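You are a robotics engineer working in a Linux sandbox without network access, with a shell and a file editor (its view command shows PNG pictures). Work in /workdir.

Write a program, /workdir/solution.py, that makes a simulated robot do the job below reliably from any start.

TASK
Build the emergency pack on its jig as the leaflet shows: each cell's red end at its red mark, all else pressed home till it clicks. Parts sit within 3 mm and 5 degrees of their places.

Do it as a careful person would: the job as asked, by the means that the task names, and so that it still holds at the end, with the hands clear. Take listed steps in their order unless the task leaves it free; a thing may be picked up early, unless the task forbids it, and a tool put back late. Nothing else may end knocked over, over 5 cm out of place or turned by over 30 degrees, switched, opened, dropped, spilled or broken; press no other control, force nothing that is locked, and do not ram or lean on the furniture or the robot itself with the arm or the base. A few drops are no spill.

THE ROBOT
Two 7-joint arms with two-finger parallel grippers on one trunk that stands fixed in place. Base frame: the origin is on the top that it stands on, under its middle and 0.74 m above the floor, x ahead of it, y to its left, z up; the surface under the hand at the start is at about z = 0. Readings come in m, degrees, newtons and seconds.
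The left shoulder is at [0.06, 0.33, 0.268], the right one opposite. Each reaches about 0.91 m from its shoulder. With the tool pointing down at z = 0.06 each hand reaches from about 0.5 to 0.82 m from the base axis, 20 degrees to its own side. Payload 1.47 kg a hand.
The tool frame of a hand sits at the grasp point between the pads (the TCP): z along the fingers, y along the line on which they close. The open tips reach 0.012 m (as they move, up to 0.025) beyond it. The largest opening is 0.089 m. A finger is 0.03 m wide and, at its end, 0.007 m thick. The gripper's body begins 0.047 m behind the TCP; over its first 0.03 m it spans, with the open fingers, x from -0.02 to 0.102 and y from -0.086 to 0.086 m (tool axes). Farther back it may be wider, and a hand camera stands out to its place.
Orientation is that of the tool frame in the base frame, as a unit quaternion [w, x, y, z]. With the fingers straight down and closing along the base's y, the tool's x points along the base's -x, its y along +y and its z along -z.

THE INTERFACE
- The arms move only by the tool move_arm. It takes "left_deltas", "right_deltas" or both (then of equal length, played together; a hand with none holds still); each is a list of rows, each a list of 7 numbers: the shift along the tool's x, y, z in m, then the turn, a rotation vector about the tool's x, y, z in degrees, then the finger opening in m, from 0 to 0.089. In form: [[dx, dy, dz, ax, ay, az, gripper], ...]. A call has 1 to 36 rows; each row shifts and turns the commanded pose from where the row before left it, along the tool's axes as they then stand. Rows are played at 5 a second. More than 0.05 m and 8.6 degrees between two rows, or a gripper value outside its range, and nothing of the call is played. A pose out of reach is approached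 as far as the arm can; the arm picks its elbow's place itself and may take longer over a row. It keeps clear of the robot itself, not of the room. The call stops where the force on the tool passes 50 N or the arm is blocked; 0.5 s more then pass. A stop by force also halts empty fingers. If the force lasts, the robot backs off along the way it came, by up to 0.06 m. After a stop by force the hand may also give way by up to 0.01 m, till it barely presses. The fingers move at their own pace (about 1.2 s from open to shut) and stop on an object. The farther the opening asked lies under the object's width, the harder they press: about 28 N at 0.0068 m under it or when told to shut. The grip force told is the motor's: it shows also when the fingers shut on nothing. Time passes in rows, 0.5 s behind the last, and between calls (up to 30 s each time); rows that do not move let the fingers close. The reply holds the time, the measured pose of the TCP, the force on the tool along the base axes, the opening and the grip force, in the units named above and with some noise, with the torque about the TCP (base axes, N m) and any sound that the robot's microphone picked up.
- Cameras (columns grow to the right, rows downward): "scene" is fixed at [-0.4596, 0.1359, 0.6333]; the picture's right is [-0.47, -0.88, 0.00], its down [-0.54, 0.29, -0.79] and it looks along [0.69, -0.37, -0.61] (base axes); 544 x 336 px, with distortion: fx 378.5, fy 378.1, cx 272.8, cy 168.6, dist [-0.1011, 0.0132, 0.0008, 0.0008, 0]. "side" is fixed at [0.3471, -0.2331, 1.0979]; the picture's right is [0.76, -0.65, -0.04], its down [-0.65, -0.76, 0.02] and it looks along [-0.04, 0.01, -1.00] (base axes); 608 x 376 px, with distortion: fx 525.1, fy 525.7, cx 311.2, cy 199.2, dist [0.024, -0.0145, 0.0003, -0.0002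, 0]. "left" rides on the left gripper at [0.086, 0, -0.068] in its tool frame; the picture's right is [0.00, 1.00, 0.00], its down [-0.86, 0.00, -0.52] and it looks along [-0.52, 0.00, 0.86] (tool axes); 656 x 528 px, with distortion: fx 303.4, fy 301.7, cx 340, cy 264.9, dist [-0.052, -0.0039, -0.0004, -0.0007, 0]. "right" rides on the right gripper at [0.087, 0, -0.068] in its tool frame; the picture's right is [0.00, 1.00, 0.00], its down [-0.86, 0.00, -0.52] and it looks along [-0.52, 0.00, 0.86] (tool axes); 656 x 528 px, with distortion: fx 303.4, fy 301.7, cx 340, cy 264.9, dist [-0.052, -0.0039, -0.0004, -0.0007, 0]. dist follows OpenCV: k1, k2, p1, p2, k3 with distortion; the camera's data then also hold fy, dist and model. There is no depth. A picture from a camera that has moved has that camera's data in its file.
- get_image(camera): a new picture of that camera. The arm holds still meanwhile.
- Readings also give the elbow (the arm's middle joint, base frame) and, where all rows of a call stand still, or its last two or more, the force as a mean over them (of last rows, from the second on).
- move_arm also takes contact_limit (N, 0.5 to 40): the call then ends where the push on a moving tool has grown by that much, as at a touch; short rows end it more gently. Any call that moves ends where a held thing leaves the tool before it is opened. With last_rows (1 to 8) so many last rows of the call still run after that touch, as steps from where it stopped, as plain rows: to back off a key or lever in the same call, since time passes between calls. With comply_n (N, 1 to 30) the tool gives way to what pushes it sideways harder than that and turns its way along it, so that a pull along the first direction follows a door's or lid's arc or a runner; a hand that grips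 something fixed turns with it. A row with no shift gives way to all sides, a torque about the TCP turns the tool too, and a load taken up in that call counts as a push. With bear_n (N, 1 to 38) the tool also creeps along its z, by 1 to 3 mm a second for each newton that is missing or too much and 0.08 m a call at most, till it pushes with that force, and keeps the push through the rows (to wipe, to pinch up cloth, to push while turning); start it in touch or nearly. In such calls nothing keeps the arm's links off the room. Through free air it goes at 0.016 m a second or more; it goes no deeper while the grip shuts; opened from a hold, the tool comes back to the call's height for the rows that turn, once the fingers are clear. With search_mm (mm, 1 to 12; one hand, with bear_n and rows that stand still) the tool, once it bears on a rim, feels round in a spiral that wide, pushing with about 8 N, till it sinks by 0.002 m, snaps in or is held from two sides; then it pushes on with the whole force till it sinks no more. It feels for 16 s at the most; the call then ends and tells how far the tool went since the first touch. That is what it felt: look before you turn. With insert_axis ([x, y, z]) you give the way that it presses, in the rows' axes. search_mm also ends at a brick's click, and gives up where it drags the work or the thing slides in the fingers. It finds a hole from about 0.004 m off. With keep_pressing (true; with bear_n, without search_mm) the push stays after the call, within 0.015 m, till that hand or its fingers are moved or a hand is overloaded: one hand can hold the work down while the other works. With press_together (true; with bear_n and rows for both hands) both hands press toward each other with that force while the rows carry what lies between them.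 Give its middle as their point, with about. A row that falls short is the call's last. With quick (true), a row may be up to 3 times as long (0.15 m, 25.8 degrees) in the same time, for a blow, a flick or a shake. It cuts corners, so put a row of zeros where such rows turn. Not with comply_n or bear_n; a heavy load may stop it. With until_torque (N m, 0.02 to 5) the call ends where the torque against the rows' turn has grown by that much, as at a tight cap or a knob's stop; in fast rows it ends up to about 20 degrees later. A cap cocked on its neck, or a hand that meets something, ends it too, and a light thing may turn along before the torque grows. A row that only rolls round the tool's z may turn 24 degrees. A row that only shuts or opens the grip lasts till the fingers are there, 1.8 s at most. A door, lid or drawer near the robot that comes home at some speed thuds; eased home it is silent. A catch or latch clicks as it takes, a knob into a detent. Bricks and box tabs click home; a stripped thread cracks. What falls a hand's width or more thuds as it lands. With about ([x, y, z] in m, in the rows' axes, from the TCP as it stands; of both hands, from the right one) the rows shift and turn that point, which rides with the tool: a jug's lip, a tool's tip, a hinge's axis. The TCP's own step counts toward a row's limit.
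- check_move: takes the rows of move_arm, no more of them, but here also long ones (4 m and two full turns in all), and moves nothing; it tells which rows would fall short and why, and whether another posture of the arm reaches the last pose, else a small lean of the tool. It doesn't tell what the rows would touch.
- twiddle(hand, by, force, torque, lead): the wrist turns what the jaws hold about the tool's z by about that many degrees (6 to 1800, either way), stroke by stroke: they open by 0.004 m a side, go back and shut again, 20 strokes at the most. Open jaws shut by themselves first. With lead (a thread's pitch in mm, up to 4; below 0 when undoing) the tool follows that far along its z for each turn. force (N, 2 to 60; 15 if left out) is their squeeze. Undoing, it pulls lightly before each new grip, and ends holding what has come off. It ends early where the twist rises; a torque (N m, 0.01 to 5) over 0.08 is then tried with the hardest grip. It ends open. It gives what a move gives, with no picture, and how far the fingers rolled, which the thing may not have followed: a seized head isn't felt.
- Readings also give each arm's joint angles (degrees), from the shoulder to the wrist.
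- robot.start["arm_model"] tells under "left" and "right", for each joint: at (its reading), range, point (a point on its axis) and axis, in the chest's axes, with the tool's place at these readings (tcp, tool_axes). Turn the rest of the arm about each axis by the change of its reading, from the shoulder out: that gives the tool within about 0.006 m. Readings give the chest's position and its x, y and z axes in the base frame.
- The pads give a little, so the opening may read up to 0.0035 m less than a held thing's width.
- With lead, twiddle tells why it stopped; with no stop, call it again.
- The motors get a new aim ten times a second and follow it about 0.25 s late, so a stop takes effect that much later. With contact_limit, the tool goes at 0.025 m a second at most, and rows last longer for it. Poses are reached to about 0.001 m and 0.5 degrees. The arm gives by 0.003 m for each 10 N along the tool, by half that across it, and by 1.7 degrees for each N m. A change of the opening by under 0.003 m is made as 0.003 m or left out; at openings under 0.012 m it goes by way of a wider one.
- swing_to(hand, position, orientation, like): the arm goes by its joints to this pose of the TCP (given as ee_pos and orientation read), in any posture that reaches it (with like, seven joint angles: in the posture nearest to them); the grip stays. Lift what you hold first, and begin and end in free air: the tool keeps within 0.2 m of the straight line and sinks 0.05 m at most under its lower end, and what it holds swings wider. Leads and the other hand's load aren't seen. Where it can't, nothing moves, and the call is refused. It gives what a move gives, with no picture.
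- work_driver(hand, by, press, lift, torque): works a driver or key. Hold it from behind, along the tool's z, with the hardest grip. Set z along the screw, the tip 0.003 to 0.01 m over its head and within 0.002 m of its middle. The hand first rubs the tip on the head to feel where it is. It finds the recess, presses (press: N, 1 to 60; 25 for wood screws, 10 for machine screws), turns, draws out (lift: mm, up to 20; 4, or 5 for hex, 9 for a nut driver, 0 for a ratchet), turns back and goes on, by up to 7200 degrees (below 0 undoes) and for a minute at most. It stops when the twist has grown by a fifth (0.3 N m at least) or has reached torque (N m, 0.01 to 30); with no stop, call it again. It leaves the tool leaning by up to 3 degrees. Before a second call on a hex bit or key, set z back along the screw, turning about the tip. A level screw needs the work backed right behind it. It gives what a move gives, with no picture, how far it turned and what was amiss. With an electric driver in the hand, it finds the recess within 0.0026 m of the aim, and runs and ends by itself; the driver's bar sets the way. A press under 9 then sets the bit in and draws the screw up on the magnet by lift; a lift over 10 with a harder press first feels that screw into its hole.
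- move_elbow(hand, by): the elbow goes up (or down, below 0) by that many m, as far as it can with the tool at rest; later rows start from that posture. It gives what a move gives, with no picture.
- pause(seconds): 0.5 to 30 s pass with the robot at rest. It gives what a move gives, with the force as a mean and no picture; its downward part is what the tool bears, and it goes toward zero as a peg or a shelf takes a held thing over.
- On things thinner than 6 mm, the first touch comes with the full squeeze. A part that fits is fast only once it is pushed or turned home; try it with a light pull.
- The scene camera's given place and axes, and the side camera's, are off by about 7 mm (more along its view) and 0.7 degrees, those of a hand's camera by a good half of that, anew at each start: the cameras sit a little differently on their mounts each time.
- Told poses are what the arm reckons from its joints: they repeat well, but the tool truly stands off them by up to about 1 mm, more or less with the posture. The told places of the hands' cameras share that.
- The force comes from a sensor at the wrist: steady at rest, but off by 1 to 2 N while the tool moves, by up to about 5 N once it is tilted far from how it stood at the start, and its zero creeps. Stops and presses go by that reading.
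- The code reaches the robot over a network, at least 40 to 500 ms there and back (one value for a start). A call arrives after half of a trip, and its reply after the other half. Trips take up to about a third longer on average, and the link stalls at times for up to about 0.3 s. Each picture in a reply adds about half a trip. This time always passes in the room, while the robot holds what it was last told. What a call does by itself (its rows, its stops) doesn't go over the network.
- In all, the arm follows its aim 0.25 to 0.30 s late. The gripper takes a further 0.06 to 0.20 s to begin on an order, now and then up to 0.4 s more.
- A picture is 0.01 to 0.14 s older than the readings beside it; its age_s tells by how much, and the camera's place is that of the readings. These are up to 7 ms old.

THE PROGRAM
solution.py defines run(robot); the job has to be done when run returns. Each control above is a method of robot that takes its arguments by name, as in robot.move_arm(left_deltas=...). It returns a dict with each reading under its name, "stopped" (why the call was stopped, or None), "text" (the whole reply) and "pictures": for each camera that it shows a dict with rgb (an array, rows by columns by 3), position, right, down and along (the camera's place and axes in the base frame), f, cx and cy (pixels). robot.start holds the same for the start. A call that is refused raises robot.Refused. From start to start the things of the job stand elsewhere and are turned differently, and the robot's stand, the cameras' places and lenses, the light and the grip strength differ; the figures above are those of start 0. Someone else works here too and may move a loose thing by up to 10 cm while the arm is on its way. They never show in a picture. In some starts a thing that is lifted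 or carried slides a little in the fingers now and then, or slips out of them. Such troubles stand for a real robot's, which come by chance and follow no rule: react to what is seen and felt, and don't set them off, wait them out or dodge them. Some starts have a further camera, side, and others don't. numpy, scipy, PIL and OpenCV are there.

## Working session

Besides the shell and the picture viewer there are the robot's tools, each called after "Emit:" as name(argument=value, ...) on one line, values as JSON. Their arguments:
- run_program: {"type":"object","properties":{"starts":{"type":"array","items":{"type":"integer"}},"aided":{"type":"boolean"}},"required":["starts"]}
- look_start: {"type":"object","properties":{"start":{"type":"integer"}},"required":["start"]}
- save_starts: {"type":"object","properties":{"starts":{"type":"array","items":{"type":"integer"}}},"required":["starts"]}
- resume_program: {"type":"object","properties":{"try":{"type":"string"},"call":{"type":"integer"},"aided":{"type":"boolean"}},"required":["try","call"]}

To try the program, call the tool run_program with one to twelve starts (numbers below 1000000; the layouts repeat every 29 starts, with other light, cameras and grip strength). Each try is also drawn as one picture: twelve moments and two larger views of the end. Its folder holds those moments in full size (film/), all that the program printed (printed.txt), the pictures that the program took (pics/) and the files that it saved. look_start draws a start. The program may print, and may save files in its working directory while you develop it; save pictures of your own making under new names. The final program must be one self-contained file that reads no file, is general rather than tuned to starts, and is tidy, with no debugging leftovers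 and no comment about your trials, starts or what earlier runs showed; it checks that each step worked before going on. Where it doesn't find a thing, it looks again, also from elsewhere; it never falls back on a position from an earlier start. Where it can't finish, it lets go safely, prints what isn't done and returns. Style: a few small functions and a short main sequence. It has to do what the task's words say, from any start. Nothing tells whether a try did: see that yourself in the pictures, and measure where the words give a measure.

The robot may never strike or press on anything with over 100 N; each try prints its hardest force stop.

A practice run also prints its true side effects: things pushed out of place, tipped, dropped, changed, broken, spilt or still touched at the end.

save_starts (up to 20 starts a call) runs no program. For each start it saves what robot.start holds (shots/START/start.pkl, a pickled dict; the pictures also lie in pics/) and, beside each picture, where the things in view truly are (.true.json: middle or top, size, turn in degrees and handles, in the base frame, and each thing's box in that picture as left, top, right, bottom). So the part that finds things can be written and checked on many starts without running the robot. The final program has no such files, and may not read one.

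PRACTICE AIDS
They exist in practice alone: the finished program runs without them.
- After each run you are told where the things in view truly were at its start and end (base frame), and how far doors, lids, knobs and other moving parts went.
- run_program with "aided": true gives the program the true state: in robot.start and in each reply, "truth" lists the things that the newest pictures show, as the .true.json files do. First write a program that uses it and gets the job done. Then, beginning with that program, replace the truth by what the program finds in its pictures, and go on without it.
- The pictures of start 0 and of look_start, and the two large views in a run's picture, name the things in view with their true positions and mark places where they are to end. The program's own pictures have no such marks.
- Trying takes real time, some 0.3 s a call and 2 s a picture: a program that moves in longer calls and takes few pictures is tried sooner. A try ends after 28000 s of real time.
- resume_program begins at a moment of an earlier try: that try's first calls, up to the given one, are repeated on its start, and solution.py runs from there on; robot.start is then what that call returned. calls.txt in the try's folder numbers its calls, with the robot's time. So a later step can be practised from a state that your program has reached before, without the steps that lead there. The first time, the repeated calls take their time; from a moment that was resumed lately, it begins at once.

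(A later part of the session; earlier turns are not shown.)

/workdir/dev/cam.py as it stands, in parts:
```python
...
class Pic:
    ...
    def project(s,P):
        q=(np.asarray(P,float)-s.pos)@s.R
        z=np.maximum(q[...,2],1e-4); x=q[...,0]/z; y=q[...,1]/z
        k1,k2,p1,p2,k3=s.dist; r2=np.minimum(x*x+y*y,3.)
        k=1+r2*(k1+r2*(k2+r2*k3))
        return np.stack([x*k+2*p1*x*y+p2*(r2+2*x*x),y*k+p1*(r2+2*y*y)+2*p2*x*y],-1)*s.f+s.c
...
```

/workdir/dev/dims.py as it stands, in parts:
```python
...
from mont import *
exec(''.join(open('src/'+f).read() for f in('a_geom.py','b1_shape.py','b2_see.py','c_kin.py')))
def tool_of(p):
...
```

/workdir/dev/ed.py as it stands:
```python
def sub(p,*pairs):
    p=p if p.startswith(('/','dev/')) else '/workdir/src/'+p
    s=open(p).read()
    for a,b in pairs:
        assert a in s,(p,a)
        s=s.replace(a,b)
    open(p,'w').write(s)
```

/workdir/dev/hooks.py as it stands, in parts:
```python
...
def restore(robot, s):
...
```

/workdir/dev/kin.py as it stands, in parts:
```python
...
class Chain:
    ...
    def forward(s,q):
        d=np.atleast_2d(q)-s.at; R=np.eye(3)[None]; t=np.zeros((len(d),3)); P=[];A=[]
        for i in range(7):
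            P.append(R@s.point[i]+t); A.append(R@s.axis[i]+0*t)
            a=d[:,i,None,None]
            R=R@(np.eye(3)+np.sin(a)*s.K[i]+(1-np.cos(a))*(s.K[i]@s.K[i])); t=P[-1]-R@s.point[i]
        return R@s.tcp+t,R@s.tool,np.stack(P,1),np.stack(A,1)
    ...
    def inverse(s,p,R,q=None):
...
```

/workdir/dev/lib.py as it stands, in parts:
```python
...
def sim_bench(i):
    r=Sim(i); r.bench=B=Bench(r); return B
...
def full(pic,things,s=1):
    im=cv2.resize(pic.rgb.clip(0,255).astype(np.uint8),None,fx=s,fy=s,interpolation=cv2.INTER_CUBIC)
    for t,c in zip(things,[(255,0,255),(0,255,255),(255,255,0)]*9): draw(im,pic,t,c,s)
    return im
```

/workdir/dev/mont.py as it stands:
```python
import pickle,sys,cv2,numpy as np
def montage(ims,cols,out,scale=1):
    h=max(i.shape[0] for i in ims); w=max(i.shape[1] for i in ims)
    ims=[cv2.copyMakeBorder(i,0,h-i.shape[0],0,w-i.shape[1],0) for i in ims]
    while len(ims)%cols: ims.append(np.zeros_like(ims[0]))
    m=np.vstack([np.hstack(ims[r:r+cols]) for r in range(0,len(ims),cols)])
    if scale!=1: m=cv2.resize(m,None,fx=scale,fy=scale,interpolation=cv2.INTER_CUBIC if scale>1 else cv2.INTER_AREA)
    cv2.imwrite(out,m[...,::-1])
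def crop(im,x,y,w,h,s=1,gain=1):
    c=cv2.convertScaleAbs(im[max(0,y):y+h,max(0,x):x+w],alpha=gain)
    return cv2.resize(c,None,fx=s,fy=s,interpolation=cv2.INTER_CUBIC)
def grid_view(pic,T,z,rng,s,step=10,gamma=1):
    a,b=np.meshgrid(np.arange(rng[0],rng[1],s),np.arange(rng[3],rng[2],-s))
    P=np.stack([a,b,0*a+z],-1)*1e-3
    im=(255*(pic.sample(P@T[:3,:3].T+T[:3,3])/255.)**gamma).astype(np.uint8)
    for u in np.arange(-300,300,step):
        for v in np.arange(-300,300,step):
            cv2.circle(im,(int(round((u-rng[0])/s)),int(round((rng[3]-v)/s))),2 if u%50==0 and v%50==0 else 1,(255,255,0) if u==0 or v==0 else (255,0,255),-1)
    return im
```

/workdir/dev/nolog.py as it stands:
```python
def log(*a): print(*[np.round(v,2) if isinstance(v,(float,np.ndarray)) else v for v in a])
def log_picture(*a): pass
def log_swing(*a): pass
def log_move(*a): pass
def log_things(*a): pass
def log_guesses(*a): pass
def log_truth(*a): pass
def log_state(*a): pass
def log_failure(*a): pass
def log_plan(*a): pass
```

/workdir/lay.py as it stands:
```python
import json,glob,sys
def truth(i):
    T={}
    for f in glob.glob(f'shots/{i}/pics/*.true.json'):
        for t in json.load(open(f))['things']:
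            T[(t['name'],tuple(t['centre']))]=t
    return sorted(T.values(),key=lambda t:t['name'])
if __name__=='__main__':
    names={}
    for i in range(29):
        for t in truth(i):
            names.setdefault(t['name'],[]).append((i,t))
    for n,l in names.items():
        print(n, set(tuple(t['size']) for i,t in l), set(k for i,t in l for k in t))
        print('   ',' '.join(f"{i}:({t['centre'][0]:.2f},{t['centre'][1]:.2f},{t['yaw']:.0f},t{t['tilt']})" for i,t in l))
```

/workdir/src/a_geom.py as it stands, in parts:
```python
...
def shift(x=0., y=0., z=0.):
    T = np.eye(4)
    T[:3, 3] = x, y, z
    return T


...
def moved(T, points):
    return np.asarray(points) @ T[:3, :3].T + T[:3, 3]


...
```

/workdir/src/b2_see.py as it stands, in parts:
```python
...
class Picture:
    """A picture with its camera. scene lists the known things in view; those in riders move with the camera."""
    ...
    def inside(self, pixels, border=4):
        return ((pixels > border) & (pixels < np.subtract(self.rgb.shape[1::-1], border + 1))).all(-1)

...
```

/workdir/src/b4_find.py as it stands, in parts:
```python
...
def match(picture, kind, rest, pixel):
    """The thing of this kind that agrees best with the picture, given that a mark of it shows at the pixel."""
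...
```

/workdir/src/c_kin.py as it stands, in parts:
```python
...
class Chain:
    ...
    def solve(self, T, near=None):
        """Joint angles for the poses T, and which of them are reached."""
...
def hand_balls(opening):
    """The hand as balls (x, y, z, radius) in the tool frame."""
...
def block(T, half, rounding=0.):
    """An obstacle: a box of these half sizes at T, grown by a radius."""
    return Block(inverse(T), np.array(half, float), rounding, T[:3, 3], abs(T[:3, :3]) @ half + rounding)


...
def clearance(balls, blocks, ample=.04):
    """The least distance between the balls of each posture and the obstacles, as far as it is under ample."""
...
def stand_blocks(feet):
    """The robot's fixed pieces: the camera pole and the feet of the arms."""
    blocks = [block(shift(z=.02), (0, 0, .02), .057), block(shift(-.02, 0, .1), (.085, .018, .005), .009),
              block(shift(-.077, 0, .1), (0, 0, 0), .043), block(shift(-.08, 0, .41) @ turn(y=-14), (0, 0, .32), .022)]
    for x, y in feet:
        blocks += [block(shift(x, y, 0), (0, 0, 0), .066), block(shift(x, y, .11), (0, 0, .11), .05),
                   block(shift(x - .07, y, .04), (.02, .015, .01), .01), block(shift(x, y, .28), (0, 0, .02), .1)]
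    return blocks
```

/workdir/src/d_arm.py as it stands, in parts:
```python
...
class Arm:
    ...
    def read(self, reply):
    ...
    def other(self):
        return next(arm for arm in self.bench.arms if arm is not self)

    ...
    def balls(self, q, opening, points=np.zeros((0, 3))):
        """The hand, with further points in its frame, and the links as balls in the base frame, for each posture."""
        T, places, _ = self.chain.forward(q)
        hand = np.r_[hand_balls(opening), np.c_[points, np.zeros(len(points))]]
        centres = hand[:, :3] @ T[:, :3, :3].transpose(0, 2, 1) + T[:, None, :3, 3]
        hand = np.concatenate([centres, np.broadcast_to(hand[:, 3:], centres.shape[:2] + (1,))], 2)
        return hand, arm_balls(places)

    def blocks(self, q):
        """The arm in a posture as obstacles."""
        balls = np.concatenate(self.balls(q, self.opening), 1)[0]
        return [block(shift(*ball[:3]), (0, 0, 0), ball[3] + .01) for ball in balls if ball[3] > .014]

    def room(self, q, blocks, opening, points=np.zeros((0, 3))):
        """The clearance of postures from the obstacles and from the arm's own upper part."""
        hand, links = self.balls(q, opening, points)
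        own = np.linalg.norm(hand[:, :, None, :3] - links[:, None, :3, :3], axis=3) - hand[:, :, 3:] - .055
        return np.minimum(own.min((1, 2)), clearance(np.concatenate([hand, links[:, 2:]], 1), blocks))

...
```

View /workdir/view/a.png

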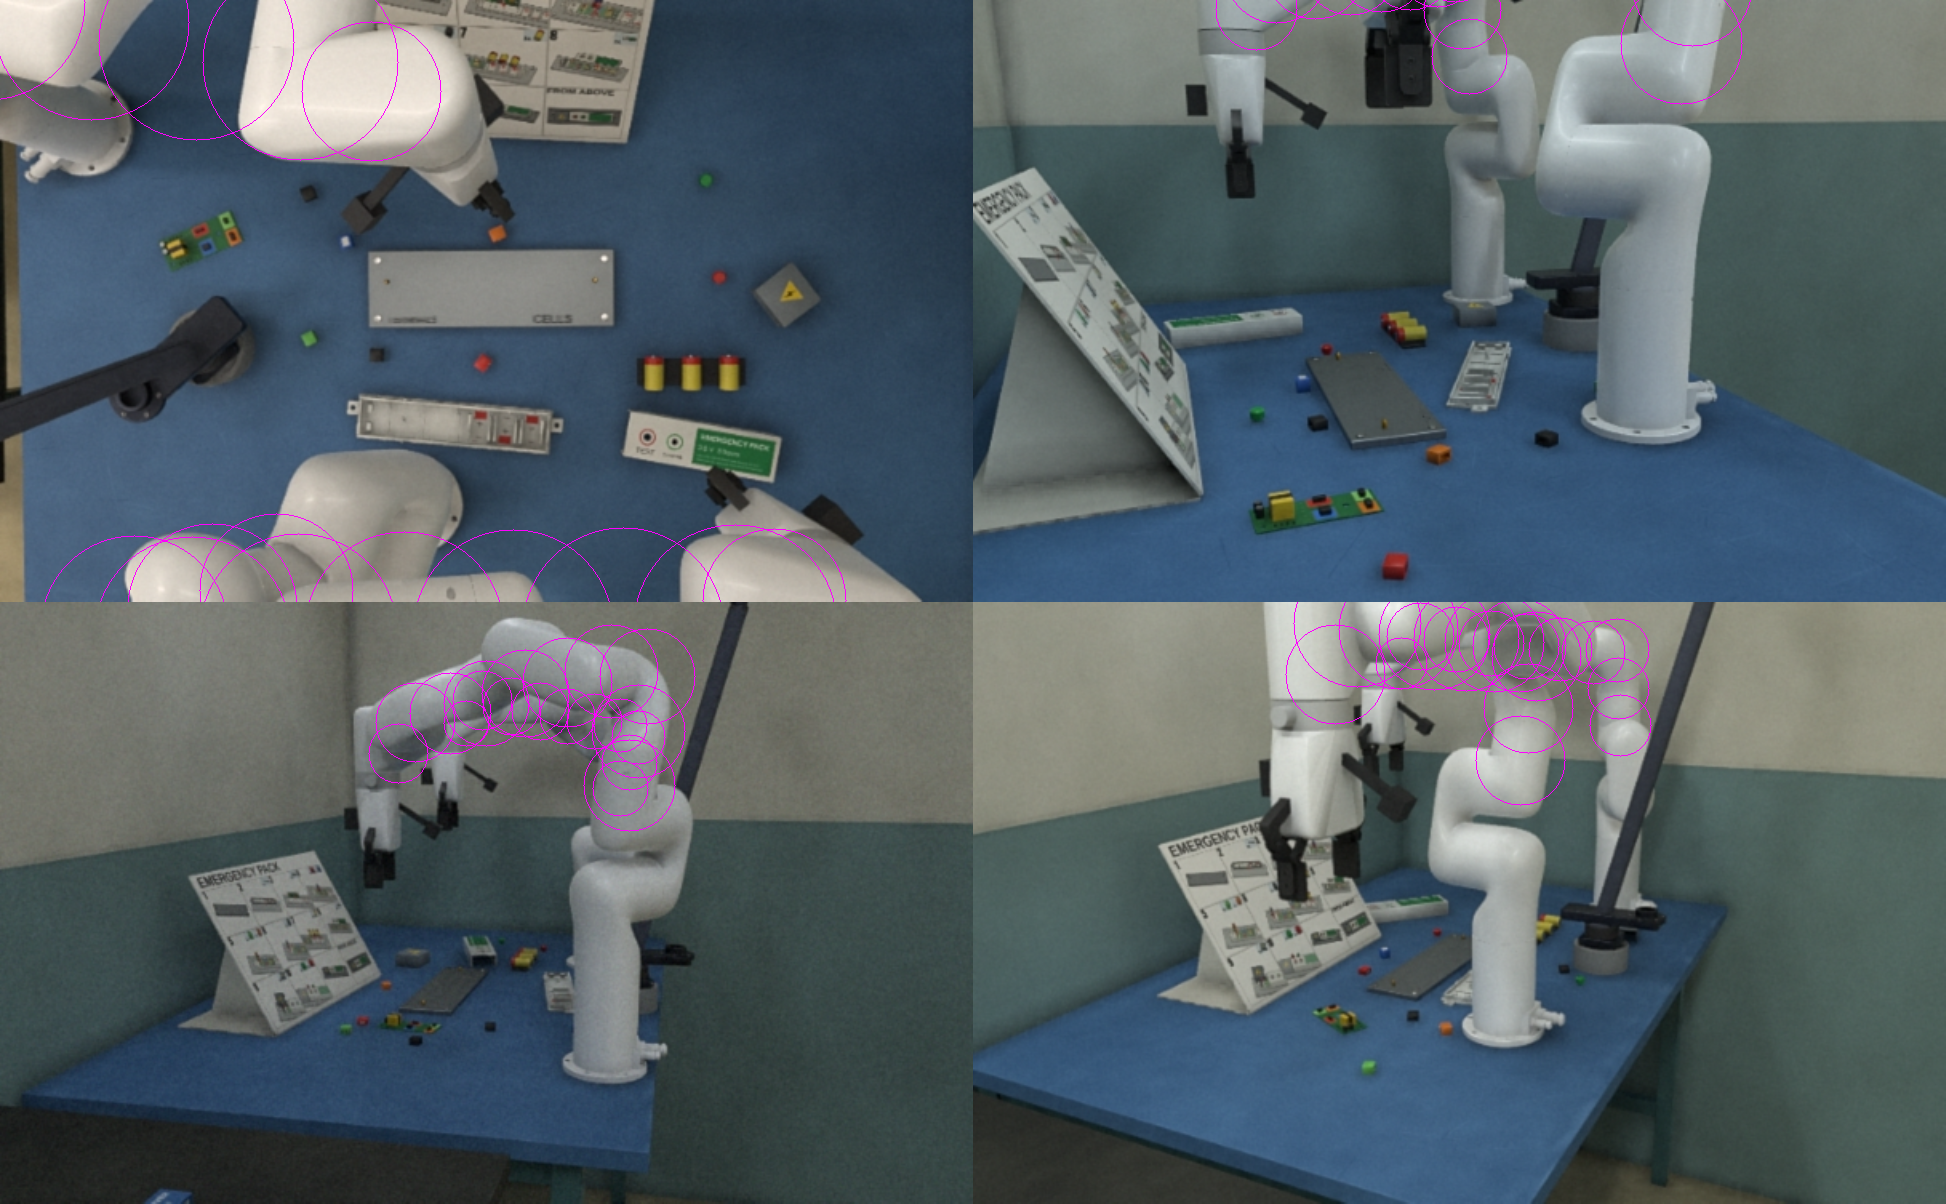

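```bash
cd /workdir; cat > /tmp/ab.py <<'E'
def arm_balls(places, axes):
    """The arm as balls, from its joint places and axes: (postures, balls, 4). The first six are its upper part."""
    shoulder, elbow, wrist = places[:, 1], places[:, 3], places[:, 5]
    upper = places[:, 2] - shoulder
    fore = axes[:, 4] * ((elbow - wrist) * axes[:, 4]).sum(1, keepdims=True)
    balls = [(shoulder + s * upper - aside * axes[:, 1], .056) for s, aside in
             ((0, .065), (.33, .06), (.33, 0), (.55, 0), (.77, 0))]
    balls += [(elbow + aside * axes[:, 3], .056) for aside in (0, SE*.05)]
    balls += [(wrist + s * fore + aside * axes[:, 3], .052) for s, aside in ((.88, SE*.05), (.85, 0), (.68, 0), (.51, 0), (.34, 0))]
    balls += [(wrist + s * fore - aside * axes[:, 5], .052) for s, aside in ((.2, SW*.035), (0, SW*.04), (0, 0))]
    return np.stack([np.c_[centres, np.full(len(places), radius)] for centres, radius in balls], 1)
E
./r <<'E'
from lib import *
SE=1; SW=1
exec(open('/tmp/ab.py').read())
ims=[]
for i in range(29):
    B=sim_bench(i)
    for cam in ('side','scene'):
        if cam not in B.robot.start['pictures']: continue
        pic=Picture(B.robot.start['pictures'][cam]); im=cv2.resize(B.robot.start['pictures'][cam]['rgb'],None,fx=1.5,fy=1.5); n=0
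        for a in B.arms:
            T,P,A=a.chain.forward(a.q)
            hb=hand_balls(.089)[-8:-3]; hb=np.c_[moved(T[0],hb[:,:3]),hb[:,3]]
            for k,b in enumerate(np.r_[arm_balls(P,A)[0],hb]):
                p=pic.project(b[:3]); z=moved(inverse(pic.camera),b[:3])[2]; n+=pic.inside(p)/z*(4<k<15)
                if z>.1: cv2.circle(im,tuple(int(v*1.5) for v in p),int(1.5*b[3]/z*pic.focal[0]),(255,255,0) if k in (6,7) else (0,255,255) if k in (12,13) else (255,0,255),1)
        ims.append((n,i,im))
ims.sort(key=lambda t:-t[0]); print([t[:2] for t in ims[:6]]); montage([t[2] for t in ims[:4]],2,'view/a.png')
E
```

```text
[(np.float64(31.02965302175541), 24), (np.float64(29.13152672184687), 10), (np.float64(28.50686391533076), 19), (np.float64(26.776608267138016), 11), (np.float64(26.597256657809336), 21), (np.float64(24.627078010041316), 22)]
```

View /workdir/view/a.png

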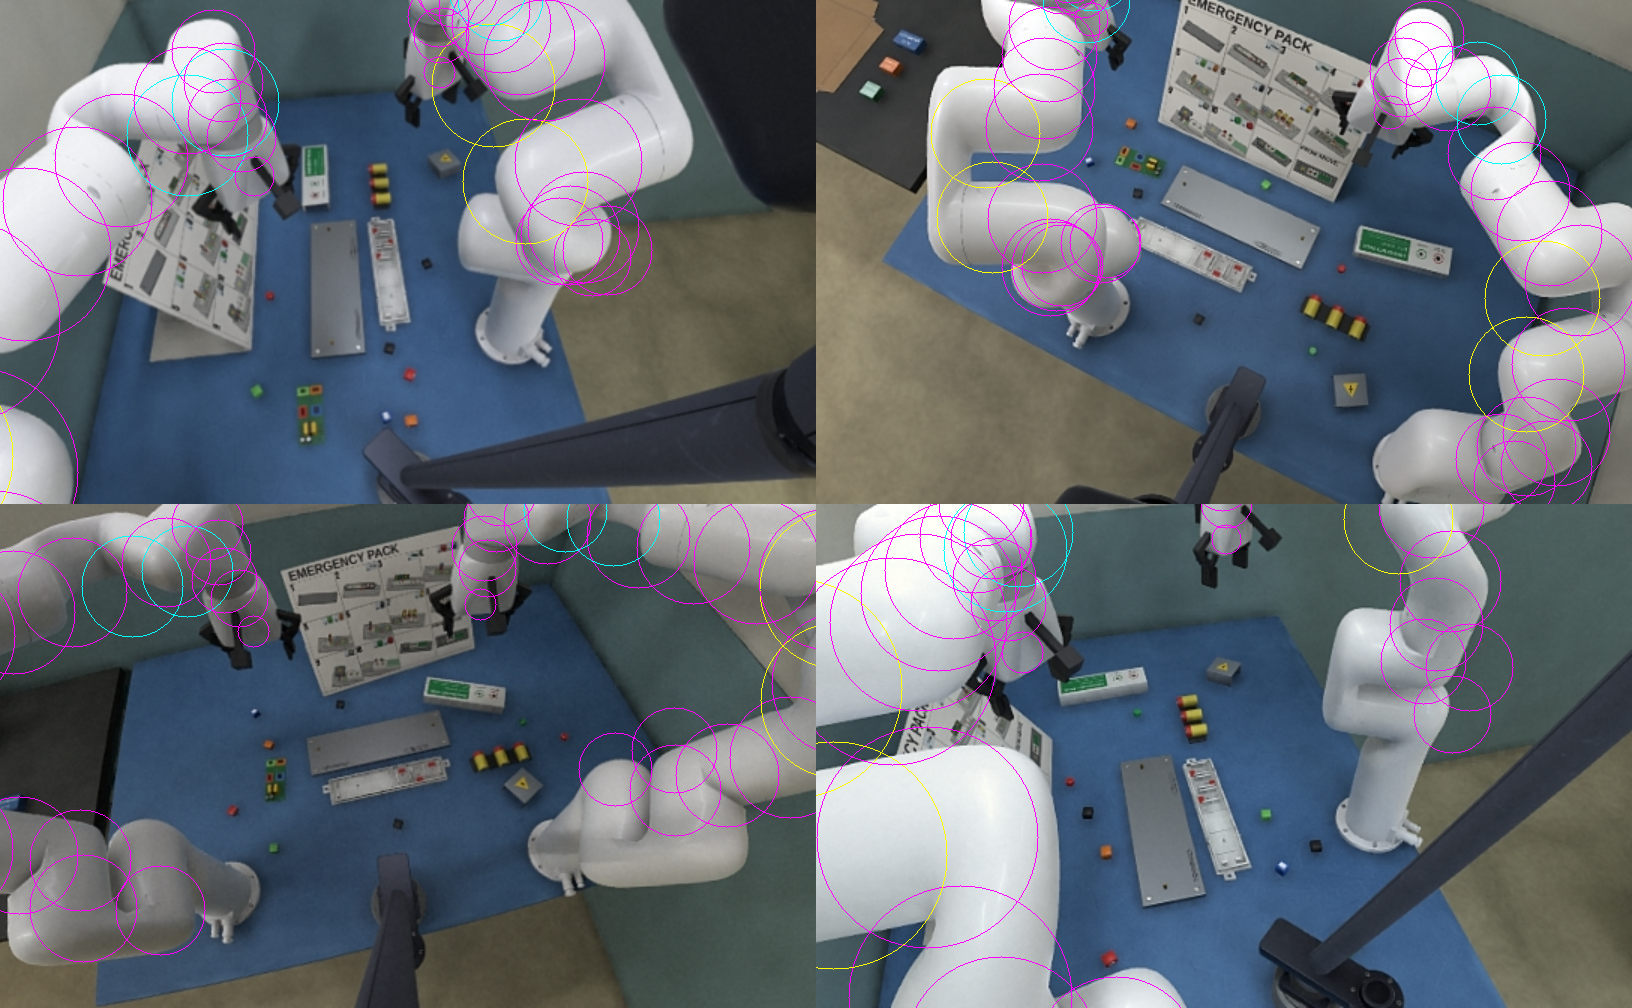

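```bash
cd /workdir; ./r <<'E'
from ed import sub
s=open('src/c_kin.py').read()
a=s.index('def arm_balls'); b=s.index('Block = ')
s=s[:a]+'''def arm_balls(places, axes):
    """The arm as balls, from its joint places and axes: (postures, balls, 4). The first five are its upper part."""
    shoulder, elbow, wrist = places[:, 1], places[:, 3], places[:, 5]
    upper, fore = places[:, 2] - shoulder, axes[:, 4] * ((elbow - wrist) * axes[:, 4]).sum(1, keepdims=True)
    aside = axes * np.sign(axes[0, 0, 2])  # the arms are mirror images of each other
    centres = [shoulder + s * upper + out * aside[:, 1] for s, out in ((0, .065), (.3, .06), (.3, 0), (.55, 0), (.8, 0))]
    centres += [elbow - out * aside[:, 3] for out in (0, .065)]
    centres += [wrist + s * fore - out * aside[:, 3] for s, out in ((.9, .065), (.85, 0), (.68, 0), (.51, 0))]
    centres += [wrist + s * fore - out * aside[:, 5] for s, out in ((.34, .015), (.17, .045), (0, .045), (0, 0))]
    return np.pad(np.stack(centres, 1), ((0, 0), (0, 0), (0, 1)), constant_values=.056)


'''+s[b:]
open('src/c_kin.py','w').write(s)
sub('c_kin.py',('''block(shift(x, y, 0), (0, 0, 0), .066), block(shift(x, y, .11), (0, 0, .11), .05),
                   block(shift(x - .07, y, .04), (.02, .015, .01), .01), block(shift(x, y, .28), (0, 0, .02), .1)]''',
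'''block(shift(x, y, .14), (0, 0, .14), .063), block(shift(x - .07, y, .04), (.02, .015, .01), .015)]'''))
sub('d_arm.py',("T, places, _ = self.chain.forward(q)\n        hand","T, places, axes = self.chain.forward(q)\n        hand"),("return hand, arm_balls(places)","return hand, arm_balls(places, axes)"),
("links[:, None, :3, :3], axis=3) - hand[:, :, 3:] - .055","links[:, None, :5, :3], axis=3) - hand[:, :, 3:] - .05"),("links[:, 2:]","links[:, 4:]"))
E
./r <<'E'
import pickle,numpy as np,re
np.set_printoptions(suppress=True,linewidth=200,precision=3)
from lib import *
for run,st in (('023_start15',15),('022_start15',15)):
  try: P=pickle.load(open(f'/workdir/runs/{run}/probe.pkl','rb'))
  except Exception as e: print(e); continue
  B=sim_bench(st); L,R=B.arms; out=[]
  for p in P:
    name,start,way,end,text,q,oq=p[:7]; tag=p[7] if len(p)>7 else ''
    if end is None: continue
    m=re.search(r'\(row (\d+): (.*?); short by ([\d.]+) m and ([\d.]+)',text)
    a=B.arms[name=='right']
    qq,ok=a.chain.solve([end])
    if not ok[0] or m[1]=='1': continue
    hand,links=a.balls(qq,.03); balls=np.concatenate([hand,links[:,4:]],1)
    d=clearance(balls,B.stand,.2)[0]; o=clearance(balls,a.other.blocks(oq),.2)[0]
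    out.append((m[2][-9:],round(min(d,o)*1e3),end[:3,3].round(2).tolist() if min(d,o)>.012 else ''))
  print(run,out)
E
grep -a REFUSED runs/020*/log.txt | cut -c1-330 | head -20
```

```text
023_start15 [('other arm', 2, ''), ('other arm', -4, ''), ('other arm', 3, ''), ("ot's body", -7, ''), ("ot's body", 5, ''), ("ot's body", 0, ''), ('other arm', -11, ''), ("ot's body", -2, ''), ("ot's body", 10, ''), ('other arm', -6, ''), ("ot's body", -4, ''), ('other arm', -15, ''), ("ot's body", -7, ''), ("ot's body", 5, ''), ('other arm', 2, ''), ('other arm', 2, ''), ("ot's body", -2, ''), ("ot's body", 10, ''), ('other arm', -4, ''), ("ot's body", -4, ''), ('other arm', -12, ''), ("ot's body", -7, ''), ("ot's body", 5, ''), ("ot's body", 0, ''), ('other arm', -5, ''), ("ot's body", -2, ''), ("ot's body", 10, ''), ('other arm', -1, ''), ("ot's body", -4, ''), ('other arm', -1, ''), ("ot's body", -7, ''), ("ot's body", 5, ''), ("ot's body", 0, ''), ('other arm', -6, ''), ("ot's body", -2, ''), ("ot's body", 10, ''), ("ot's body", 5, ''), ("ot's body", 7, ''), ("ot's body", 2, ''), ("ot's body", 4, ''), ("ot's body", 0, ''), ("ot's body", 5, ''), ("ot's body", 2, ''), ("ot's body", 4, ''), ("ot's body", 3, ''), ("ot's body", -1, ''), ("ot's body", 4, ''), ("ot's body", 16, [0.17, 0.33, 0.02]), ("ot's body", -1, ''), ("ot's body", 4, ''), ("ot's body", 1, ''), ("ot's body", 4, ''), ("ot's body", 12, '')]
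[Errno 2] No such file or directory: '/workdir/runs/022_start15/probe.pkl'
runs/020_start12/log.txt:[24] REFUSED it found no way there; nothing moved [40.4 29.3  1.1 96.6 22.2 82.3 33. ] [ 75.33  54.23  -0.04  53.97 -14.26 103.84 -24.15]
runs/020_start12/log.txt:[25] REFUSED it found no way there; nothing moved [57.  41.9  1.9 75.2  3.3 93.1  4.7] [ 75.33  54.23  -0.04  53.97 -14.26 103.84 -24.15]
runs/020_start12/log.txt:[26] REFUSED it found no way there; nothing moved [65.4 48.   2.1 64.7 -6.2 98.4 -9.4] [ 75.33  54.23  -0.04  53.97 -14.26 103.84 -24.15]
runs/020_start12/log.txt:[27] REFUSED it found no way there; nothing moved [ 69.2  51.2   3.2  59.2 -11.6 101.3 -15.9] [ 75.33  54.23  -0.04  53.97 -14.26 103.84 -24.15]
runs/020_start14/log.txt:[60] REFUSED it found no way there; nothing moved [ 28.9   4.2   9.3 106.   -0.7  69.8   2. ] [ 76.03  30.34   0.   104.04  -0.01  45.62   2.77]
runs/020_start14/log.txt:[61] REFUSED it found no way there; nothing moved [ 52.3  17.3   4.8 105.   -0.5  57.9   2.6] [ 76.03  30.34   0.   104.04  -0.01  45.62   2.77]
runs/020_start14/log.txt:[62] REFUSED it found no way there; nothing moved [ 65.   23.7   1.5 104.6   0.2  51.7   2.4] [ 76.03  30.34   0.   104.04  -0.01  45.62   2.77]
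runs/020_start14/log.txt:[66] REFUSED it found no way there; nothing moved [63.9 34.4 -0.1 87.3 23.6 71.5 53.5] [ 76.02  30.38   0.   103.98  -0.01  45.64   2.6 ]
runs/020_start14/log.txt:[67] REFUSED it found no way there; nothing moved [69.7 32.4  0.3 95.6 11.6 58.5 28.1] [ 76.02  30.38   0.   103.98  -0.01  45.64   2.6 ]
runs/020_start14/log.txt:[68] REFUSED it found no way there; nothing moved [72.8 31.5  0.3 99.7  6.  52.1 15.1] [ 76.02  30.38   0.   103.98  -0.01  45.64   2.6 ]
runs/020_start14/log.txt:[73] REFUSED it found no way there; nothing moved [65.1 43.1  1.1 71.8 17.  83.  41.5] [ 76.01  30.35   0.   104.03  -0.01  45.62   2.7 ]
runs/020_start14/log.txt:[74] REFUSED it found no way there; nothing moved [68.8 36.5  2.7 88.3  7.1 63.8 22.9] [ 76.01  30.35   0.   104.03  -0.01  45.62   2.7 ]
runs/020_start14/log.txt:[75] REFUSED it found no way there; nothing moved [71.8 33.5  2.  96.2  3.4 54.8 13. ] [ 76.01  30.35   0.   104.03  -0.01  45.62   2.7 ]
runs/020_start14/log.txt:[138] REFUSED it found no way there; nothing moved [-62.5 -14.9   0.5 124.8   0.2  70.2 -20.5] [-62.6   32.45  14.52 144.9  -33.65 -56.65  -5.22]
runs/020_start14/log.txt:[332] REFUSED it found no way there; nothing moved [ 67.2 -15.2   2.4 125.1   0.6  70.  -98.1] [ 63.68  29.1    0.98 153.62 -14.57 -66.55  -1.29]
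runs/020_start14/log.txt:[376] REFUSED it found no way there; nothing moved [  70.7   64.8    3.4   47.2  -14.7   57.1 -133.7] [ 62.8   12.74   0.99 155.37 -16.35 -52.56   3.56]
runs/020_start14/log.txt:[454] REFUSED it found no way there; nothing moved [ 67.7 -15.7   1.3 124.6   0.4  71.1 -37.2] [ 93.71  -5.51  -0.13 124.58  12.73  43.59 -34.31]
runs/020_start14/log.txt:[455] REFUSED it found no way there; nothing moved [ 77.6 -10.4   3.7 124.5   6.9  57.5 -35.9] [ 93.71  -5.51  -0.13 124.58  12.73  43.59 -34.31]
runs/020_start14/log.txt:[455] REFUSED it found no way there; nothing moved [ 77.6 -10.4   3.7 124.5   6.9  57.5 -35.9] [ 85.66  -7.96   1.78 124.54   9.82  50.55 -35.11]
runs/020_start14/log.txt:[456] REFUSED it found no way there; nothing moved [ 76.8 -13.3   3.6 119.3   6.9  65.3 -35.8] [ 75.67   4.44   0.07 117.5   23.59  58.24 -96.83]
```

```bash
cd /workdir; ./r <<'E'
import pickle,numpy as np,re
np.set_printoptions(suppress=True,linewidth=200,precision=3)
from lib import *
seen=set()
for st in (12,14,0):
  B=sim_bench(st); calls=open(f'runs/020_start{st}/calls.txt').read().split('\n')
  for l in open(f'runs/020_start{st}/log.txt'):
    if 'REFUSED' in l:
        g=re.findall(r'\[([^\]]*)\]',l); n=int(g[0]); q0,q=[np.radians(np.fromstring(x,sep=' ')) for x in g[1:3]]
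        key=tuple(q.round(1))
        if key in seen: continue
        seen.add(key)
        c=[c for c in calls if re.match(rf'\s*{n}\b',c)][0]
        a=B.arms['right' in c]
        res=[]
        for qq in (q0,q):
            hand,links=a.balls(qq,.089); balls=np.concatenate([hand,links[:,4:]],1)[0]
            D=np.array([clearance(balls[:,None],[b],.2) for b in B.stand]); i,j=np.unravel_index(D.argmin(),D.shape)
            res.append((round(D.min()*1e3),int(i),int(j-hand.shape[1]),round(1e3*a.room(qq,[],.089)[0])))
        T=a.chain.forward(q)[0][0]
        print(st,n,a.name,np.degrees(q).round(),T[:3,3],res,l[l.index('REFUSED'):][8:40])
E
```

```text
12 24 left [ 75.  54.  -0.  54. -14. 104. -24.] [ 0.262 -0.19   0.122] [(105, 4, 0, 40), (69, 6, 10, 40)] it found no way there; nothing m
14 60 left [ 76.  30.   0. 104.  -0.  46.   3.] [ 0.197 -0.221  0.063] [(103, 4, 0, 40), (32, 6, -66, 40)] it found no way there; nothing m
14 138 left [-63.  32.  15. 145. -34. -57.  -5.] [0.507 0.618 0.113] [(104, 4, 0, 40), (105, 4, 0, 40)] it found no way there; nothing m
14 332 left [ 64.  29.   1. 154. -15. -67.  -1.] [ 0.214 -0.146  0.113] [(104, 4, 0, 40), (76, 1, 10, 40)] it found no way there; nothing m
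14 376 left [ 63.  13.   1. 155. -16. -53.   4.] [ 0.223 -0.156  0.183] [(84, 6, -3, 40), (104, 4, 0, 40)] it found no way there; nothing m
14 454 left [ 94.  -6.  -0. 125.  13.  44. -34.] [ 0.003 -0.176  0.256] [(104, 4, 0, 40), (52, 6, -25, 40)] it found no way there; nothing m
14 455 left [ 86.  -8.   2. 125.  10.  51. -35.] [ 0.057 -0.153  0.26 ] [(75, 6, -3, 40), (62, 6, -3, 40)] it found no way there; nothing m
14 456 left [ 76.   4.   0. 118.  24.  58. -97.] [ 0.115 -0.161  0.206] [(102, 3, -66, 40), (64, 6, -25, 40)] it found no way there; nothing m
14 456 left [ 76.  -4.   2. 118.  15.  62. -66.] [ 0.111 -0.14   0.261] [(102, 3, -66, 40), (78, 6, -3, 40)] it found no way there; nothing m
14 458 left [ 77.  -0.   0. 118.  19.  60. -81.] [ 0.112 -0.151  0.234] [(78, 6, -3, 40), (70, 6, -3, 40)] it found no way there; nothing m
14 458 left [ 77.  -2.   0. 118.  17.  61. -74.] [ 0.111 -0.146  0.248] [(78, 6, -3, 40), (73, 6, -3, 40)] it found no way there; nothing m
14 550 left [ 84.   3.   0. 119.   8.  49. 139.] [ 0.096 -0.179  0.204] [(103, 4, 0, 40), (49, 6, -63, 40)] it found no way there; nothing m
14 554 left [ 69.   3.  14. 119.   7.  50. 139.] [ 0.11  -0.176  0.206] [(62, 6, -63, 40), (55, 6, -63, 40)] it found no way there; nothing m
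14 554 left [ 61.   3.  20. 119.   6.  50. 138.] [ 0.117 -0.175  0.207] [(62, 6, -63, 40), (58, 6, -63, 40)] it found no way there; nothing m
14 566 left [  91.    7.   11.  101.   -6.   63. -155.] [-0.04  -0.211  0.294] [(41, 3, -78, 40), (45, 3, 10, 40)] it found no way there; nothing m
14 567 left [  92.    1.    8.  107.   -4.   65. -135.] [-0.015 -0.178  0.292] [(45, 3, -3, 40), (43, 3, 10, 40)] it found no way there; nothing m
```

```bash
cd /workdir; sed -n 22,28p runs/020_start12/calls.txt | cut -c1-200; ./r <<'E'
import pickle,numpy as np,re
np.set_printoptions(suppress=True,linewidth=200,precision=3)
from lib import *
seen=set()
for st in (12,14,0):
  D=pickle.load(open(f'runs/020_start{st}/dev.pkl','rb')); B=restore(None,D['states'][min(D['states'])])
  print([np.degrees(a.rest).round() for a in B.arms])
  for l in open(f'runs/020_start{st}/log.txt'):
    if 'REFUSED' in l:
        g=re.findall(r'\[([^\]]*)\]',l); n=int(g[0]); q0,q=[np.radians(np.fromstring(x,sep=' ')) for x in g[1:3]]
        key=tuple(q.round(1))
        if key in seen: continue
        seen.add(key)
        a=B.arms[1]
        res=[]
        for qq in (q0,q):
            hand,links=a.balls(qq,.089); balls=np.concatenate([hand,links[:,4:]],1)[0]
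            Dd=np.array([clearance(balls[:,None],[b],.2) for b in B.stand+a.other.blocks(a.other.rest)]); i,j=np.unravel_index(Dd.argmin(),Dd.shape)
            res.append((round(Dd.min()*1e3),int(i),int(j-hand.shape[1]),round(1e3*a.room(qq,[],.089)[0])))
        T,P,A=a.chain.forward(q)
        print(st,n,a.name,np.degrees(q).round(),T[0,:3,3],P[0,3],P[0,5],res)
E
```

```text
22 40.3 s swing_to
23 42.0 s swing_to
24 42.2 s get_image
25 44.1 s swing_to
26 45.6 s swing_to
27 46.9 s swing_to
28 49.7 s swing_to
[array([-80., -22.,   0., 108.,   0.,  94.,   0.]), array([ -5., -22.,   0., 108.,   0.,  94.,   0.])]
12 24 right [ 75.  54.  -0.  54. -14. 104. -24.] [0.262 0.19  0.122] [ 0.128 -0.07   0.397] [0.217 0.268 0.364] [(105, 6, 0, 40), (-16, 27, 10, 40)]
[array([-70., -22.,   0., 108.,   0.,  94.,   0.]), array([  0., -22.,   0., 108.,   0.,  94.,   0.])]
14 60 right [ 76.  30.   0. 104.  -0.  46.   3.] [0.197 0.222 0.063] [ 0.107 -0.142  0.494] [0.179 0.148 0.31 ] [(103, 6, 0, 40), (3, 27, -4, 40)]
14 138 right [-63.  32.  15. 145. -34. -57.  -5.] [ 0.507 -0.618  0.113] [ 0.164 -0.502  0.488] [ 0.261 -0.548  0.154] [(104, 6, 0, 40), (105, 6, 0, 40)]
14 332 right [ 64.  29.   1. 154. -15. -67.  -1.] [0.214 0.146 0.113] [ 0.143 -0.161  0.499] [ 0.166 -0.104  0.153] [(104, 6, 0, 40), (76, 1, 10, 40)]
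14 376 right [ 63.  13.   1. 155. -16. -53.   4.] [0.223 0.156 0.183] [ 0.112 -0.227  0.542] [ 0.176 -0.095  0.223] [(18, 26, 10, 40), (90, 26, -25, 40)]
14 454 right [ 94.  -6.  -0. 125.  13.  44. -34.] [0.003 0.176 0.256] [ 0.058 -0.306  0.565] [0.037 0.03  0.466] [(77, 27, -3, 40), (10, 29, -3, 40)]
14 455 right [ 86.  -8.   2. 125.  10.  51. -35.] [0.057 0.153 0.26 ] [ 0.059 -0.319  0.565] [0.075 0.022 0.481] [(3, 27, -3, 40), (-5, 29, -3, 40)]
14 456 right [ 76.   4.   0. 118.  24.  58. -97.] [0.115 0.161 0.206] [ 0.078 -0.257  0.556] [0.16  0.064 0.441] [(10, 29, -3, 40), (14, 26, -66, 40)]
14 456 right [ 76.  -4.   2. 118.  15.  62. -66.] [0.111 0.141 0.261] [ 0.065 -0.301  0.564] [0.137 0.036 0.496] [(10, 29, -3, 40), (12, 27, -3, 40)]
14 458 right [ 77.  -0.   0. 118.  19.  60. -81.] [0.112 0.151 0.234] [ 0.072 -0.279  0.561] [0.148 0.051 0.469] [(13, 27, -3, 40), (17, 27, -3, 40)]
14 458 right [ 77.  -2.   0. 118.  17.  61. -74.] [0.111 0.146 0.248] [ 0.069 -0.29   0.563] [0.142 0.044 0.483] [(13, 27, -3, 40), (14, 27, -3, 40)]
14 550 right [ 84.   3.   0. 119.   8.  49. 139.] [0.096 0.179 0.204] [ 0.067 -0.261  0.557] [0.103 0.067 0.437] [(103, 6, 0, 40), (0, 27, -9, 40)]
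14 554 right [ 69.   3.  14. 119.   7.  50. 139.] [0.11  0.176 0.206] [ 0.073 -0.262  0.558] [0.115 0.066 0.439] [(2, 27, -9, 40), (0, 27, -9, 40)]
14 554 right [ 61.   3.  20. 119.   6.  50. 138.] [0.117 0.175 0.207] [ 0.075 -0.263  0.558] [0.121 0.065 0.441] [(2, 27, -9, 40), (1, 27, -9, 40)]
14 566 right [  91.    7.   11.  101.   -6.   63. -155.] [-0.04   0.211  0.294] [ 0.048 -0.246  0.553] [-0.028  0.096  0.525] [(41, 3, -25, 40), (-4, 30, -6, 40)]
14 567 right [  92.    1.    8.  107.   -4.   65. -135.] [-0.015  0.178  0.292] [ 0.051 -0.272  0.56 ] [-0.009  0.073  0.528] [(4, 30, -6, 40), (-6, 30, -6, 40)]
[array([ 30., -22.,   0., 108.,   0.,  94.,   0.]), array([-85., -22.,   0., 108.,   0.,  94.,   0.])]
```

```bash
cd /workdir; grep -av "^\[[0-9]*\]     [lr] " runs/020_start14/log.txt | cut -c1-190 | awk 'NR>20' | grep -av REFUSED | sed -n '1,150p'
```

```text
[54] things 
[54] STATE 0 case t 106.9 cpu 10.91
[56] things case(196,217,0.75) cord(91,419,0.66)
[56] plan case seat right 0.83 at [195.59 216.73   8.  ] pitch -0.0 
[62] FAILURE 1 the right arm was refused: it found no way there; nothing moved
[65] things case(196,217,0.81) cord(91,418,0.83)
[65] plan case seat right 0.68 at [195.77 216.91   8.  ] pitch -0.0 
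[68] FAILURE 2 the right arm was refused: it found no way there; nothing moved
[72] things case(196,217,0.82) cord(87,420,0.89)
[72] plan case seat right 1.49 at [195.76 216.73   8.  ] pitch -0.0 
[75] FAILURE 3 the right arm was refused: it found no way there; nothing moved
[79] things case(196,217,0.89)
[79] plan case seat right 1.51 at [196.03 216.95   8.  ] pitch -0.0 
[82] over case [0.13 0.07] 0.79 [0.69]
[83] truth white pack case [-0.06 -0.08  0.  ] yaw 73.0 73.5 tilt 0
[89] hold [-0.57  0.08  0.53 -0.02 -0.29 -0.06] 0.91
[89] hold [-0.58  0.07  0.6  -0.04 -0.31 -0.05] 0.9
[89] parent [ 0.   -0.02 -0.14 -0.    0.01 -0.02  0.    0.    0.    0.    0.    0.  ] 0.97
[91] aim [ -0.16  -0.02 -12.61] [-0.   -0.27  0.04]
[92] touch [-0.39 -0.3   0.39]
[93] press 10 [-0.3  -0.1   0.49] [ 0.16 -0.59  0.2 ]
[94] home [-0.2   0.    0.59] [ 0.33 -1.07  0.2 ]
[96] hold [-0.14 -0.04 -0.27 -0.09  1.22  0.01] 0.86
[96] hold [-0.14 -0.05 -0.31 -0.1   1.22  0.02] 0.87
[96] engaged [ 0.38 -0.35  0.91]
[99] sits [ 0.06 -0.06 -0.27  0.03  0.05 -0.02] [ 0.48 -0.12 -1.13 -1.49  1.66 -0.2 ] 0.72 [0.42]
[99] truth white pack case [-0.82 -0.8  -0.  ] yaw -89.0 -88.58 tilt 0
[99] STATE 1 board t 187.0 cpu 13.73
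[104] things boar(373,469,0.75) butt(293,426,1.00) cord(336,388,0.92) oran(242,450,0.90)
[104] plan board seat left 0.38 at [373.29 469.31   9.4 ] pitch -0.0 
[108] over board [0.15 0.12] 0.78 [0.71]
[109] truth charger board [-0.34  0.54  0.6 ] yaw -169.0 -169.22 tilt 0
[115] hold [-0.64 -0.08  0.03  0.03 -0.09  0.04] 0.8
[115] hold [-0.65 -0.08  0.04  0.03 -0.11  0.04] 0.8
[115] parent [ 0.78 -0.13 -0.46  0.    0.07  0.08  0.4  -0.13 -0.03  0.    0.   -0.12] 0.92
[117] aim [ 0.29 -0.12 -9.55] [ 0.08 -0.13  0.07]
[118] touch [ 0.13 -0.25 -0.55]
[119] press 10 [-0.38  0.54 -0.35] [-0.07 -0.46  0.07]
[120] home [-0.68  0.44 -0.25] [ 0.08 -0.13 -0.25]
[122] hold [ 0.04 -0.01 -0.22  0.04  0.01  0.34] 0.79
[122] hold [ 0.07 -0.   -0.33  0.05 -0.11  0.34] 0.79
[122] engaged [-0.96  1.44  1.34]
[125] sits [-0.4  -0.18 -0.34  0.04 -0.1  -0.07] [-0.68  0.38  0.66  0.09  0.29 -0.03] 0.84 [0.18]
[125] truth charger board [-0.78  0.21  0.6 ] yaw -89.0 -88.58 tilt 0
[125] STATE 2 fuse t 232.1 cpu 15.17
[130] things butt(293,423,0.99) cord(334,388,0.98) oran(244,450,0.89) cord(90,419,0.88)
[130] guess fuse:1.67/0/-13 fuse:1.41/0/167 butt:1.20/0/77 butt:1.18/0/-13
[130] plan fuse tip left 1.75 at [290.04 420.23   5.5 ] pitch -15.0 [524.49 622.63   0.92]
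[133] over fuse [0.5  0.18] 0.98 [0.6]
[134] truth red fuse [-0.42  0.12  0.5 ] yaw 76.0 76.46 tilt 90
[151] things butt(524,624,0.93)
[151] guess fuse:1.87/1/0 butt:1.23/0/105 butt:1.15/0/-151 butt:1.13/0/-75
[151] plan fuse seat left 0.35 at [524.02 622.38   8.02] pitch -0.0 
[154] over fuse [0.55 0.61] 0.91 [0.86]
[155] truth red fuse [ 0.25  1.09 -0.03] yaw 104.0 -75.95 tilt 0
[161] hold [-0.21 -0.06 -0.01 -0.    0.49  0.01] 0.62
[161] hold [-0.07 -0.07 -0.21 -0.    1.37  0.  ] 0.62
[161] parent [-0.26  0.03 -0.26  0.02  0.02  0.03 -0.13 -0.79  0.03  0.    0.   -0.07] 0.74
[163] aim [-0.33  0.37 -9.13] [ 0.14 -0.12  0.01]
[164] touch [ 0.21 -0.23 -7.04]
[165] press 10 [ 0.33 -0.43 -5.64] [ 0.38 -0.03  0.  ]
[166] press 17 [ 0.24 -0.53 -3.94] [0.63 0.05 0.  ]
[167] press 24 [ 0.18 -0.64 -0.74] [ 0.46  0.37 -0.16]
[168] home [ 0.18 -0.64 -0.74] [ 0.38  0.45 -0.16]
[172] sits [-0.89  0.13  0.21 -0.08 -0.26 -0.01] [ 0.13  0.04 -0.03  0.06 -1.11  0.15] 0.93 [0.28]
[172] truth red fuse [-0.66  0.53  0.37] yaw 91.0 -88.58 tilt 0
[172] STATE 3 relay t 314.9 cpu 18.01
[178] things rela(164,496,1.00) oran(240,451,0.99)
[178] guess rela:1.80/1/0 rela:1.42/0/143 rela:1.39/0/-37 rela:1.29/0/53
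[178] plan relay move left 1.26 at [164.61 496.21   8.38] pitch -30.0 [328.77 508.07   0.  ]
[182] over relay [0.38 1.72] 0.71 [0.92]
[183] truth blue relay [-0.71 -0.58  0.62] yaw -38.0 -39.37 tilt 0
[196] things rela(328,508,0.87)
[196] guess rela:1.92/1/0 rela:1.58/0/-171 rela:1.57/0/-173 rela:1.42/1/0
[196] plan relay seat left 0.23 at [329.11 506.95   8.38] pitch -0.0 
[199] over relay [0.55 0.44] 0.96 [0.98]
[200] truth blue relay [-0.11 -0.51  0.62] yaw 9.0 9.14 tilt 0
[206] hold [-0.3  -0.29 -0.09 -0.01  1.55  0.03] 0.52
[206] hold [ 0.83 -0.32 -1.44 -0.01  3.14  0.01] 0.56
[206] parent [ 0.24 -0.23  0.13  0.04 -0.04  0.07 -0.56 -0.82  0.    0.    0.    0.18] 0.75
[208] aim [-0.63 -0.04 -9.08] [0.05 0.14 0.15]
[209] touch [ 0.45 -0.02 -6.31]
[210] press 10 [ 1.48  0.41 -4.64] [-0.06  0.25  0.27]
[211] press 17 [ 1.51  0.41 -3.54] [-0.06  0.14  0.27]
[212] press 24 [ 1.09  0.39 -0.32] [-0.07  0.48  0.27]
[213] home [ 1.09  0.39 -0.32] [-0.07  0.48  0.27]
[217] sits [-0.43  0.31 -0.02 -0.22 -0.08  0.2 ] [ 0.09 -0.03  1.41 -0.2   1.36 -0.11] 0.93 [0.11]
[217] truth blue relay [-1.15 -0.05  1.02] yaw -88.0 -88.58 tilt 1
[217] STATE 4 green terminal t 394.0 cpu 21.16
[221] things cell(259,-117,0.75) lens(362,-48,1.02)
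[221] guess lens:1.78/1/0 lens:1.67/0/12 lens:1.60/-1/21 lens:1.56/0/-80
[224] guess lens:1.63/1/0 lens:1.54/0/12 lens:1.50/0/-169 lens:1.48/0/-79
[226] guess lens:1.66/1/0 lens:1.50/0/11 lens:1.50/0/-75 lens:1.49/0/-171
[229] things lens(409,334,0.87)
[229] guess gree:1.77/0/-3 gree:1.73/0/177 gree:1.44/0/87 gree:1.37/0/-3
[232] guess gree:1.61/0/-2 gree:1.37/0/88 gree:1.33/0/178 gree:1.18/0/-92
[232] plan green terminal move left 1.23 at [409.69 337.17   6.5 ] pitch -0.0 [262.32  53.97   6.5 ]
[236] over green terminal [0.19 0.8 ] 0.92 [0.87]
[237] truth green lamp terminal [ 0.12 -0.07  0.5 ] yaw -3.0 -2.62 tilt 90
[250] things gree(261,47,0.99) butt(296,-87,0.53)
[250] guess gree:2.10/0/-105 gree:1.92/0/75 gree:1.63/0/-15 gree:1.59/0/74
[250] plan green terminal tip left 2.12 at [260.78  45.97   6.5 ] pitch -15.0 [228.98  74.02   1.11]
[253] over green terminal [0.3  0.15] 0.85 [0.81]
[254] truth green lamp terminal [0.25 0.34 0.5 ] yaw -105.0 -104.76 tilt 90
[271] things gree(228,73,0.87)
[271] guess gree:1.82/1/0 gree:1.52/0/161 lens:1.24/1/0 gree:1.21/-1/162
[271] plan green terminal seat right 0.61 at [228.18  72.8    8.02] pitch -0.0 
[277] over green terminal [0.99 0.29] 0.78 [0.79]
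[278] truth green lamp terminal [-1.17  0.29 -0.03] yaw -109.0 -108.77 tilt 0
[284] hold [-0.84  0.1   0.03  0.01  2.45 -0.01] 0.72
[284] hold [-1.36  0.06  0.36 -0.    4.44  0.  ] 0.77
[284] parent [-0.49  0.01 -0.2   0.09  0.01  0.04 -0.39 -0.51 -0.04  0.    0.   -0.12] 0.73
[286] hold [-0.23 -0.03  0.04 -0.    1.59 -0.  ] 0.79
[286] hold [-0.59 -0.04  0.36 -0.    2.11  0.  ] 0.79
[286] parent [-0.39 -0.03 -0.27  0.11  0.08  0.06 -0.52 -0.52 -0.06  0.    0.   -0.14] 0.77
[288] aim [-0.55 -0.19 -9.15] [ 0.13 -0.09 -0.04]
[289] touch [-0.66  0.2  -6.33]
[290] press 10 [-0.73  0.29 -4.62] [-0.44 -0.33 -0.02]
[291] press 17 [-0.41  0.29 -2.84] [-0.67 -0.67 -0.01]
[292] press 24 [-0.63  0.08 -0.52] [-0.9  -0.1   0.11]
[293] home [-0.53 -0.02 -0.52] [-0.78 -0.1   0.11]
[297] sits [-0.52 -0.83  0.49  0.31 -0.04  0.24] [ 0.01 -0.17 -1.11  0.67  0.42 -0.03] 0.78 [0.05]
[297] truth green lamp terminal [-1.54 -1.5   1.37] yaw 91.0 91.42 tilt 4
[297] STATE 5 orange terminal t 540.1 cpu 29.8
[302] things cell(255,-93,0.57) oran(242,450,0.96)
[302] guess oran:1.86/0/-67 oran:1.70/0/113 oran:1.39/0/-71 oran:1.13/0/109
[302] plan orange terminal move left 1.37 at [242.37 449.47   6.5 ] pitch -30.0 [254.78 177.85   6.5 ]
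[305] over orange terminal [0.84 0.92] 0.96 [0.86]
[306] truth orange mains terminal [-0.95 -0.89  0.5 ] yaw -68.0 -67.46 tilt 90
[323] things oran(246,177,0.95)
[323] guess oran:2.05/0/-166 oran:1.19/0/107 oran:1.13/0/-76 oran:0.98/-1/-77
[323] plan orange terminal tip right 0.48 at [247.12 177.65   6.5 ] pitch -15.0 [216.97 163.69   1.11]
[327] over orange terminal [0.98 0.74] 0.87 [0.84]
[328] truth orange mains terminal [0.74 0.03 0.5 ] yaw -166.0 -165.73 tilt 90
[345] things oran(215,163,0.81)
[345] guess oran:1.54/1/0 oran:0.83/-1/169 oran:0.80/1/0 oran:0.76/0/65
[345] plan orange terminal seat right 0.01 at [216.31 162.57   8.02] pitch -0.0 
[348] over orange terminal [0.61 0.53] 0.83 [0.74]
[349] truth orange mains terminal [-0.85 -0.3  -0.03] yaw -100.0 79.81 tilt 0
[355] hold [-0.18 -0.02  0.07  0.    1.56 -0.06] 0.84
[355] hold [-0.78 -0.03  0.74  0.03  2.38 -0.06] 0.88
[355] parent [-0.28  0.09 -0.21 -0.    0.17  0.11  0.95 -0.49 -0.05  0.    0.    0.47] 0.75
[357] aim [-0.16 -0.03 -8.65] [0.1  0.2  0.09]
[358] touch [-0.09  0.46 -5.75]
[359] press 10 [-1.08  1.32 -4.32] [-0.47 -0.04  0.09]
[360] press 17 [-1.07  1.32 -0.62] [-0.58 -0.16 -0.02]
[361] home [-1.17  1.21 -0.62] [-0.69 -0.16 -0.02]
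[365] sits [-0.42 -0.24  0.05  0.25 -0.3  -0.09] [ 0.01 -0.02 -0.25  0.02  0.87  0.34] 0.89 [0.11]
[365] truth orange mains terminal [-0.93 -1.05  0.37] yaw 92.0 -88.58 tilt 2
[365] STATE 6 cord grip t 670.1 cpu 34.8
```

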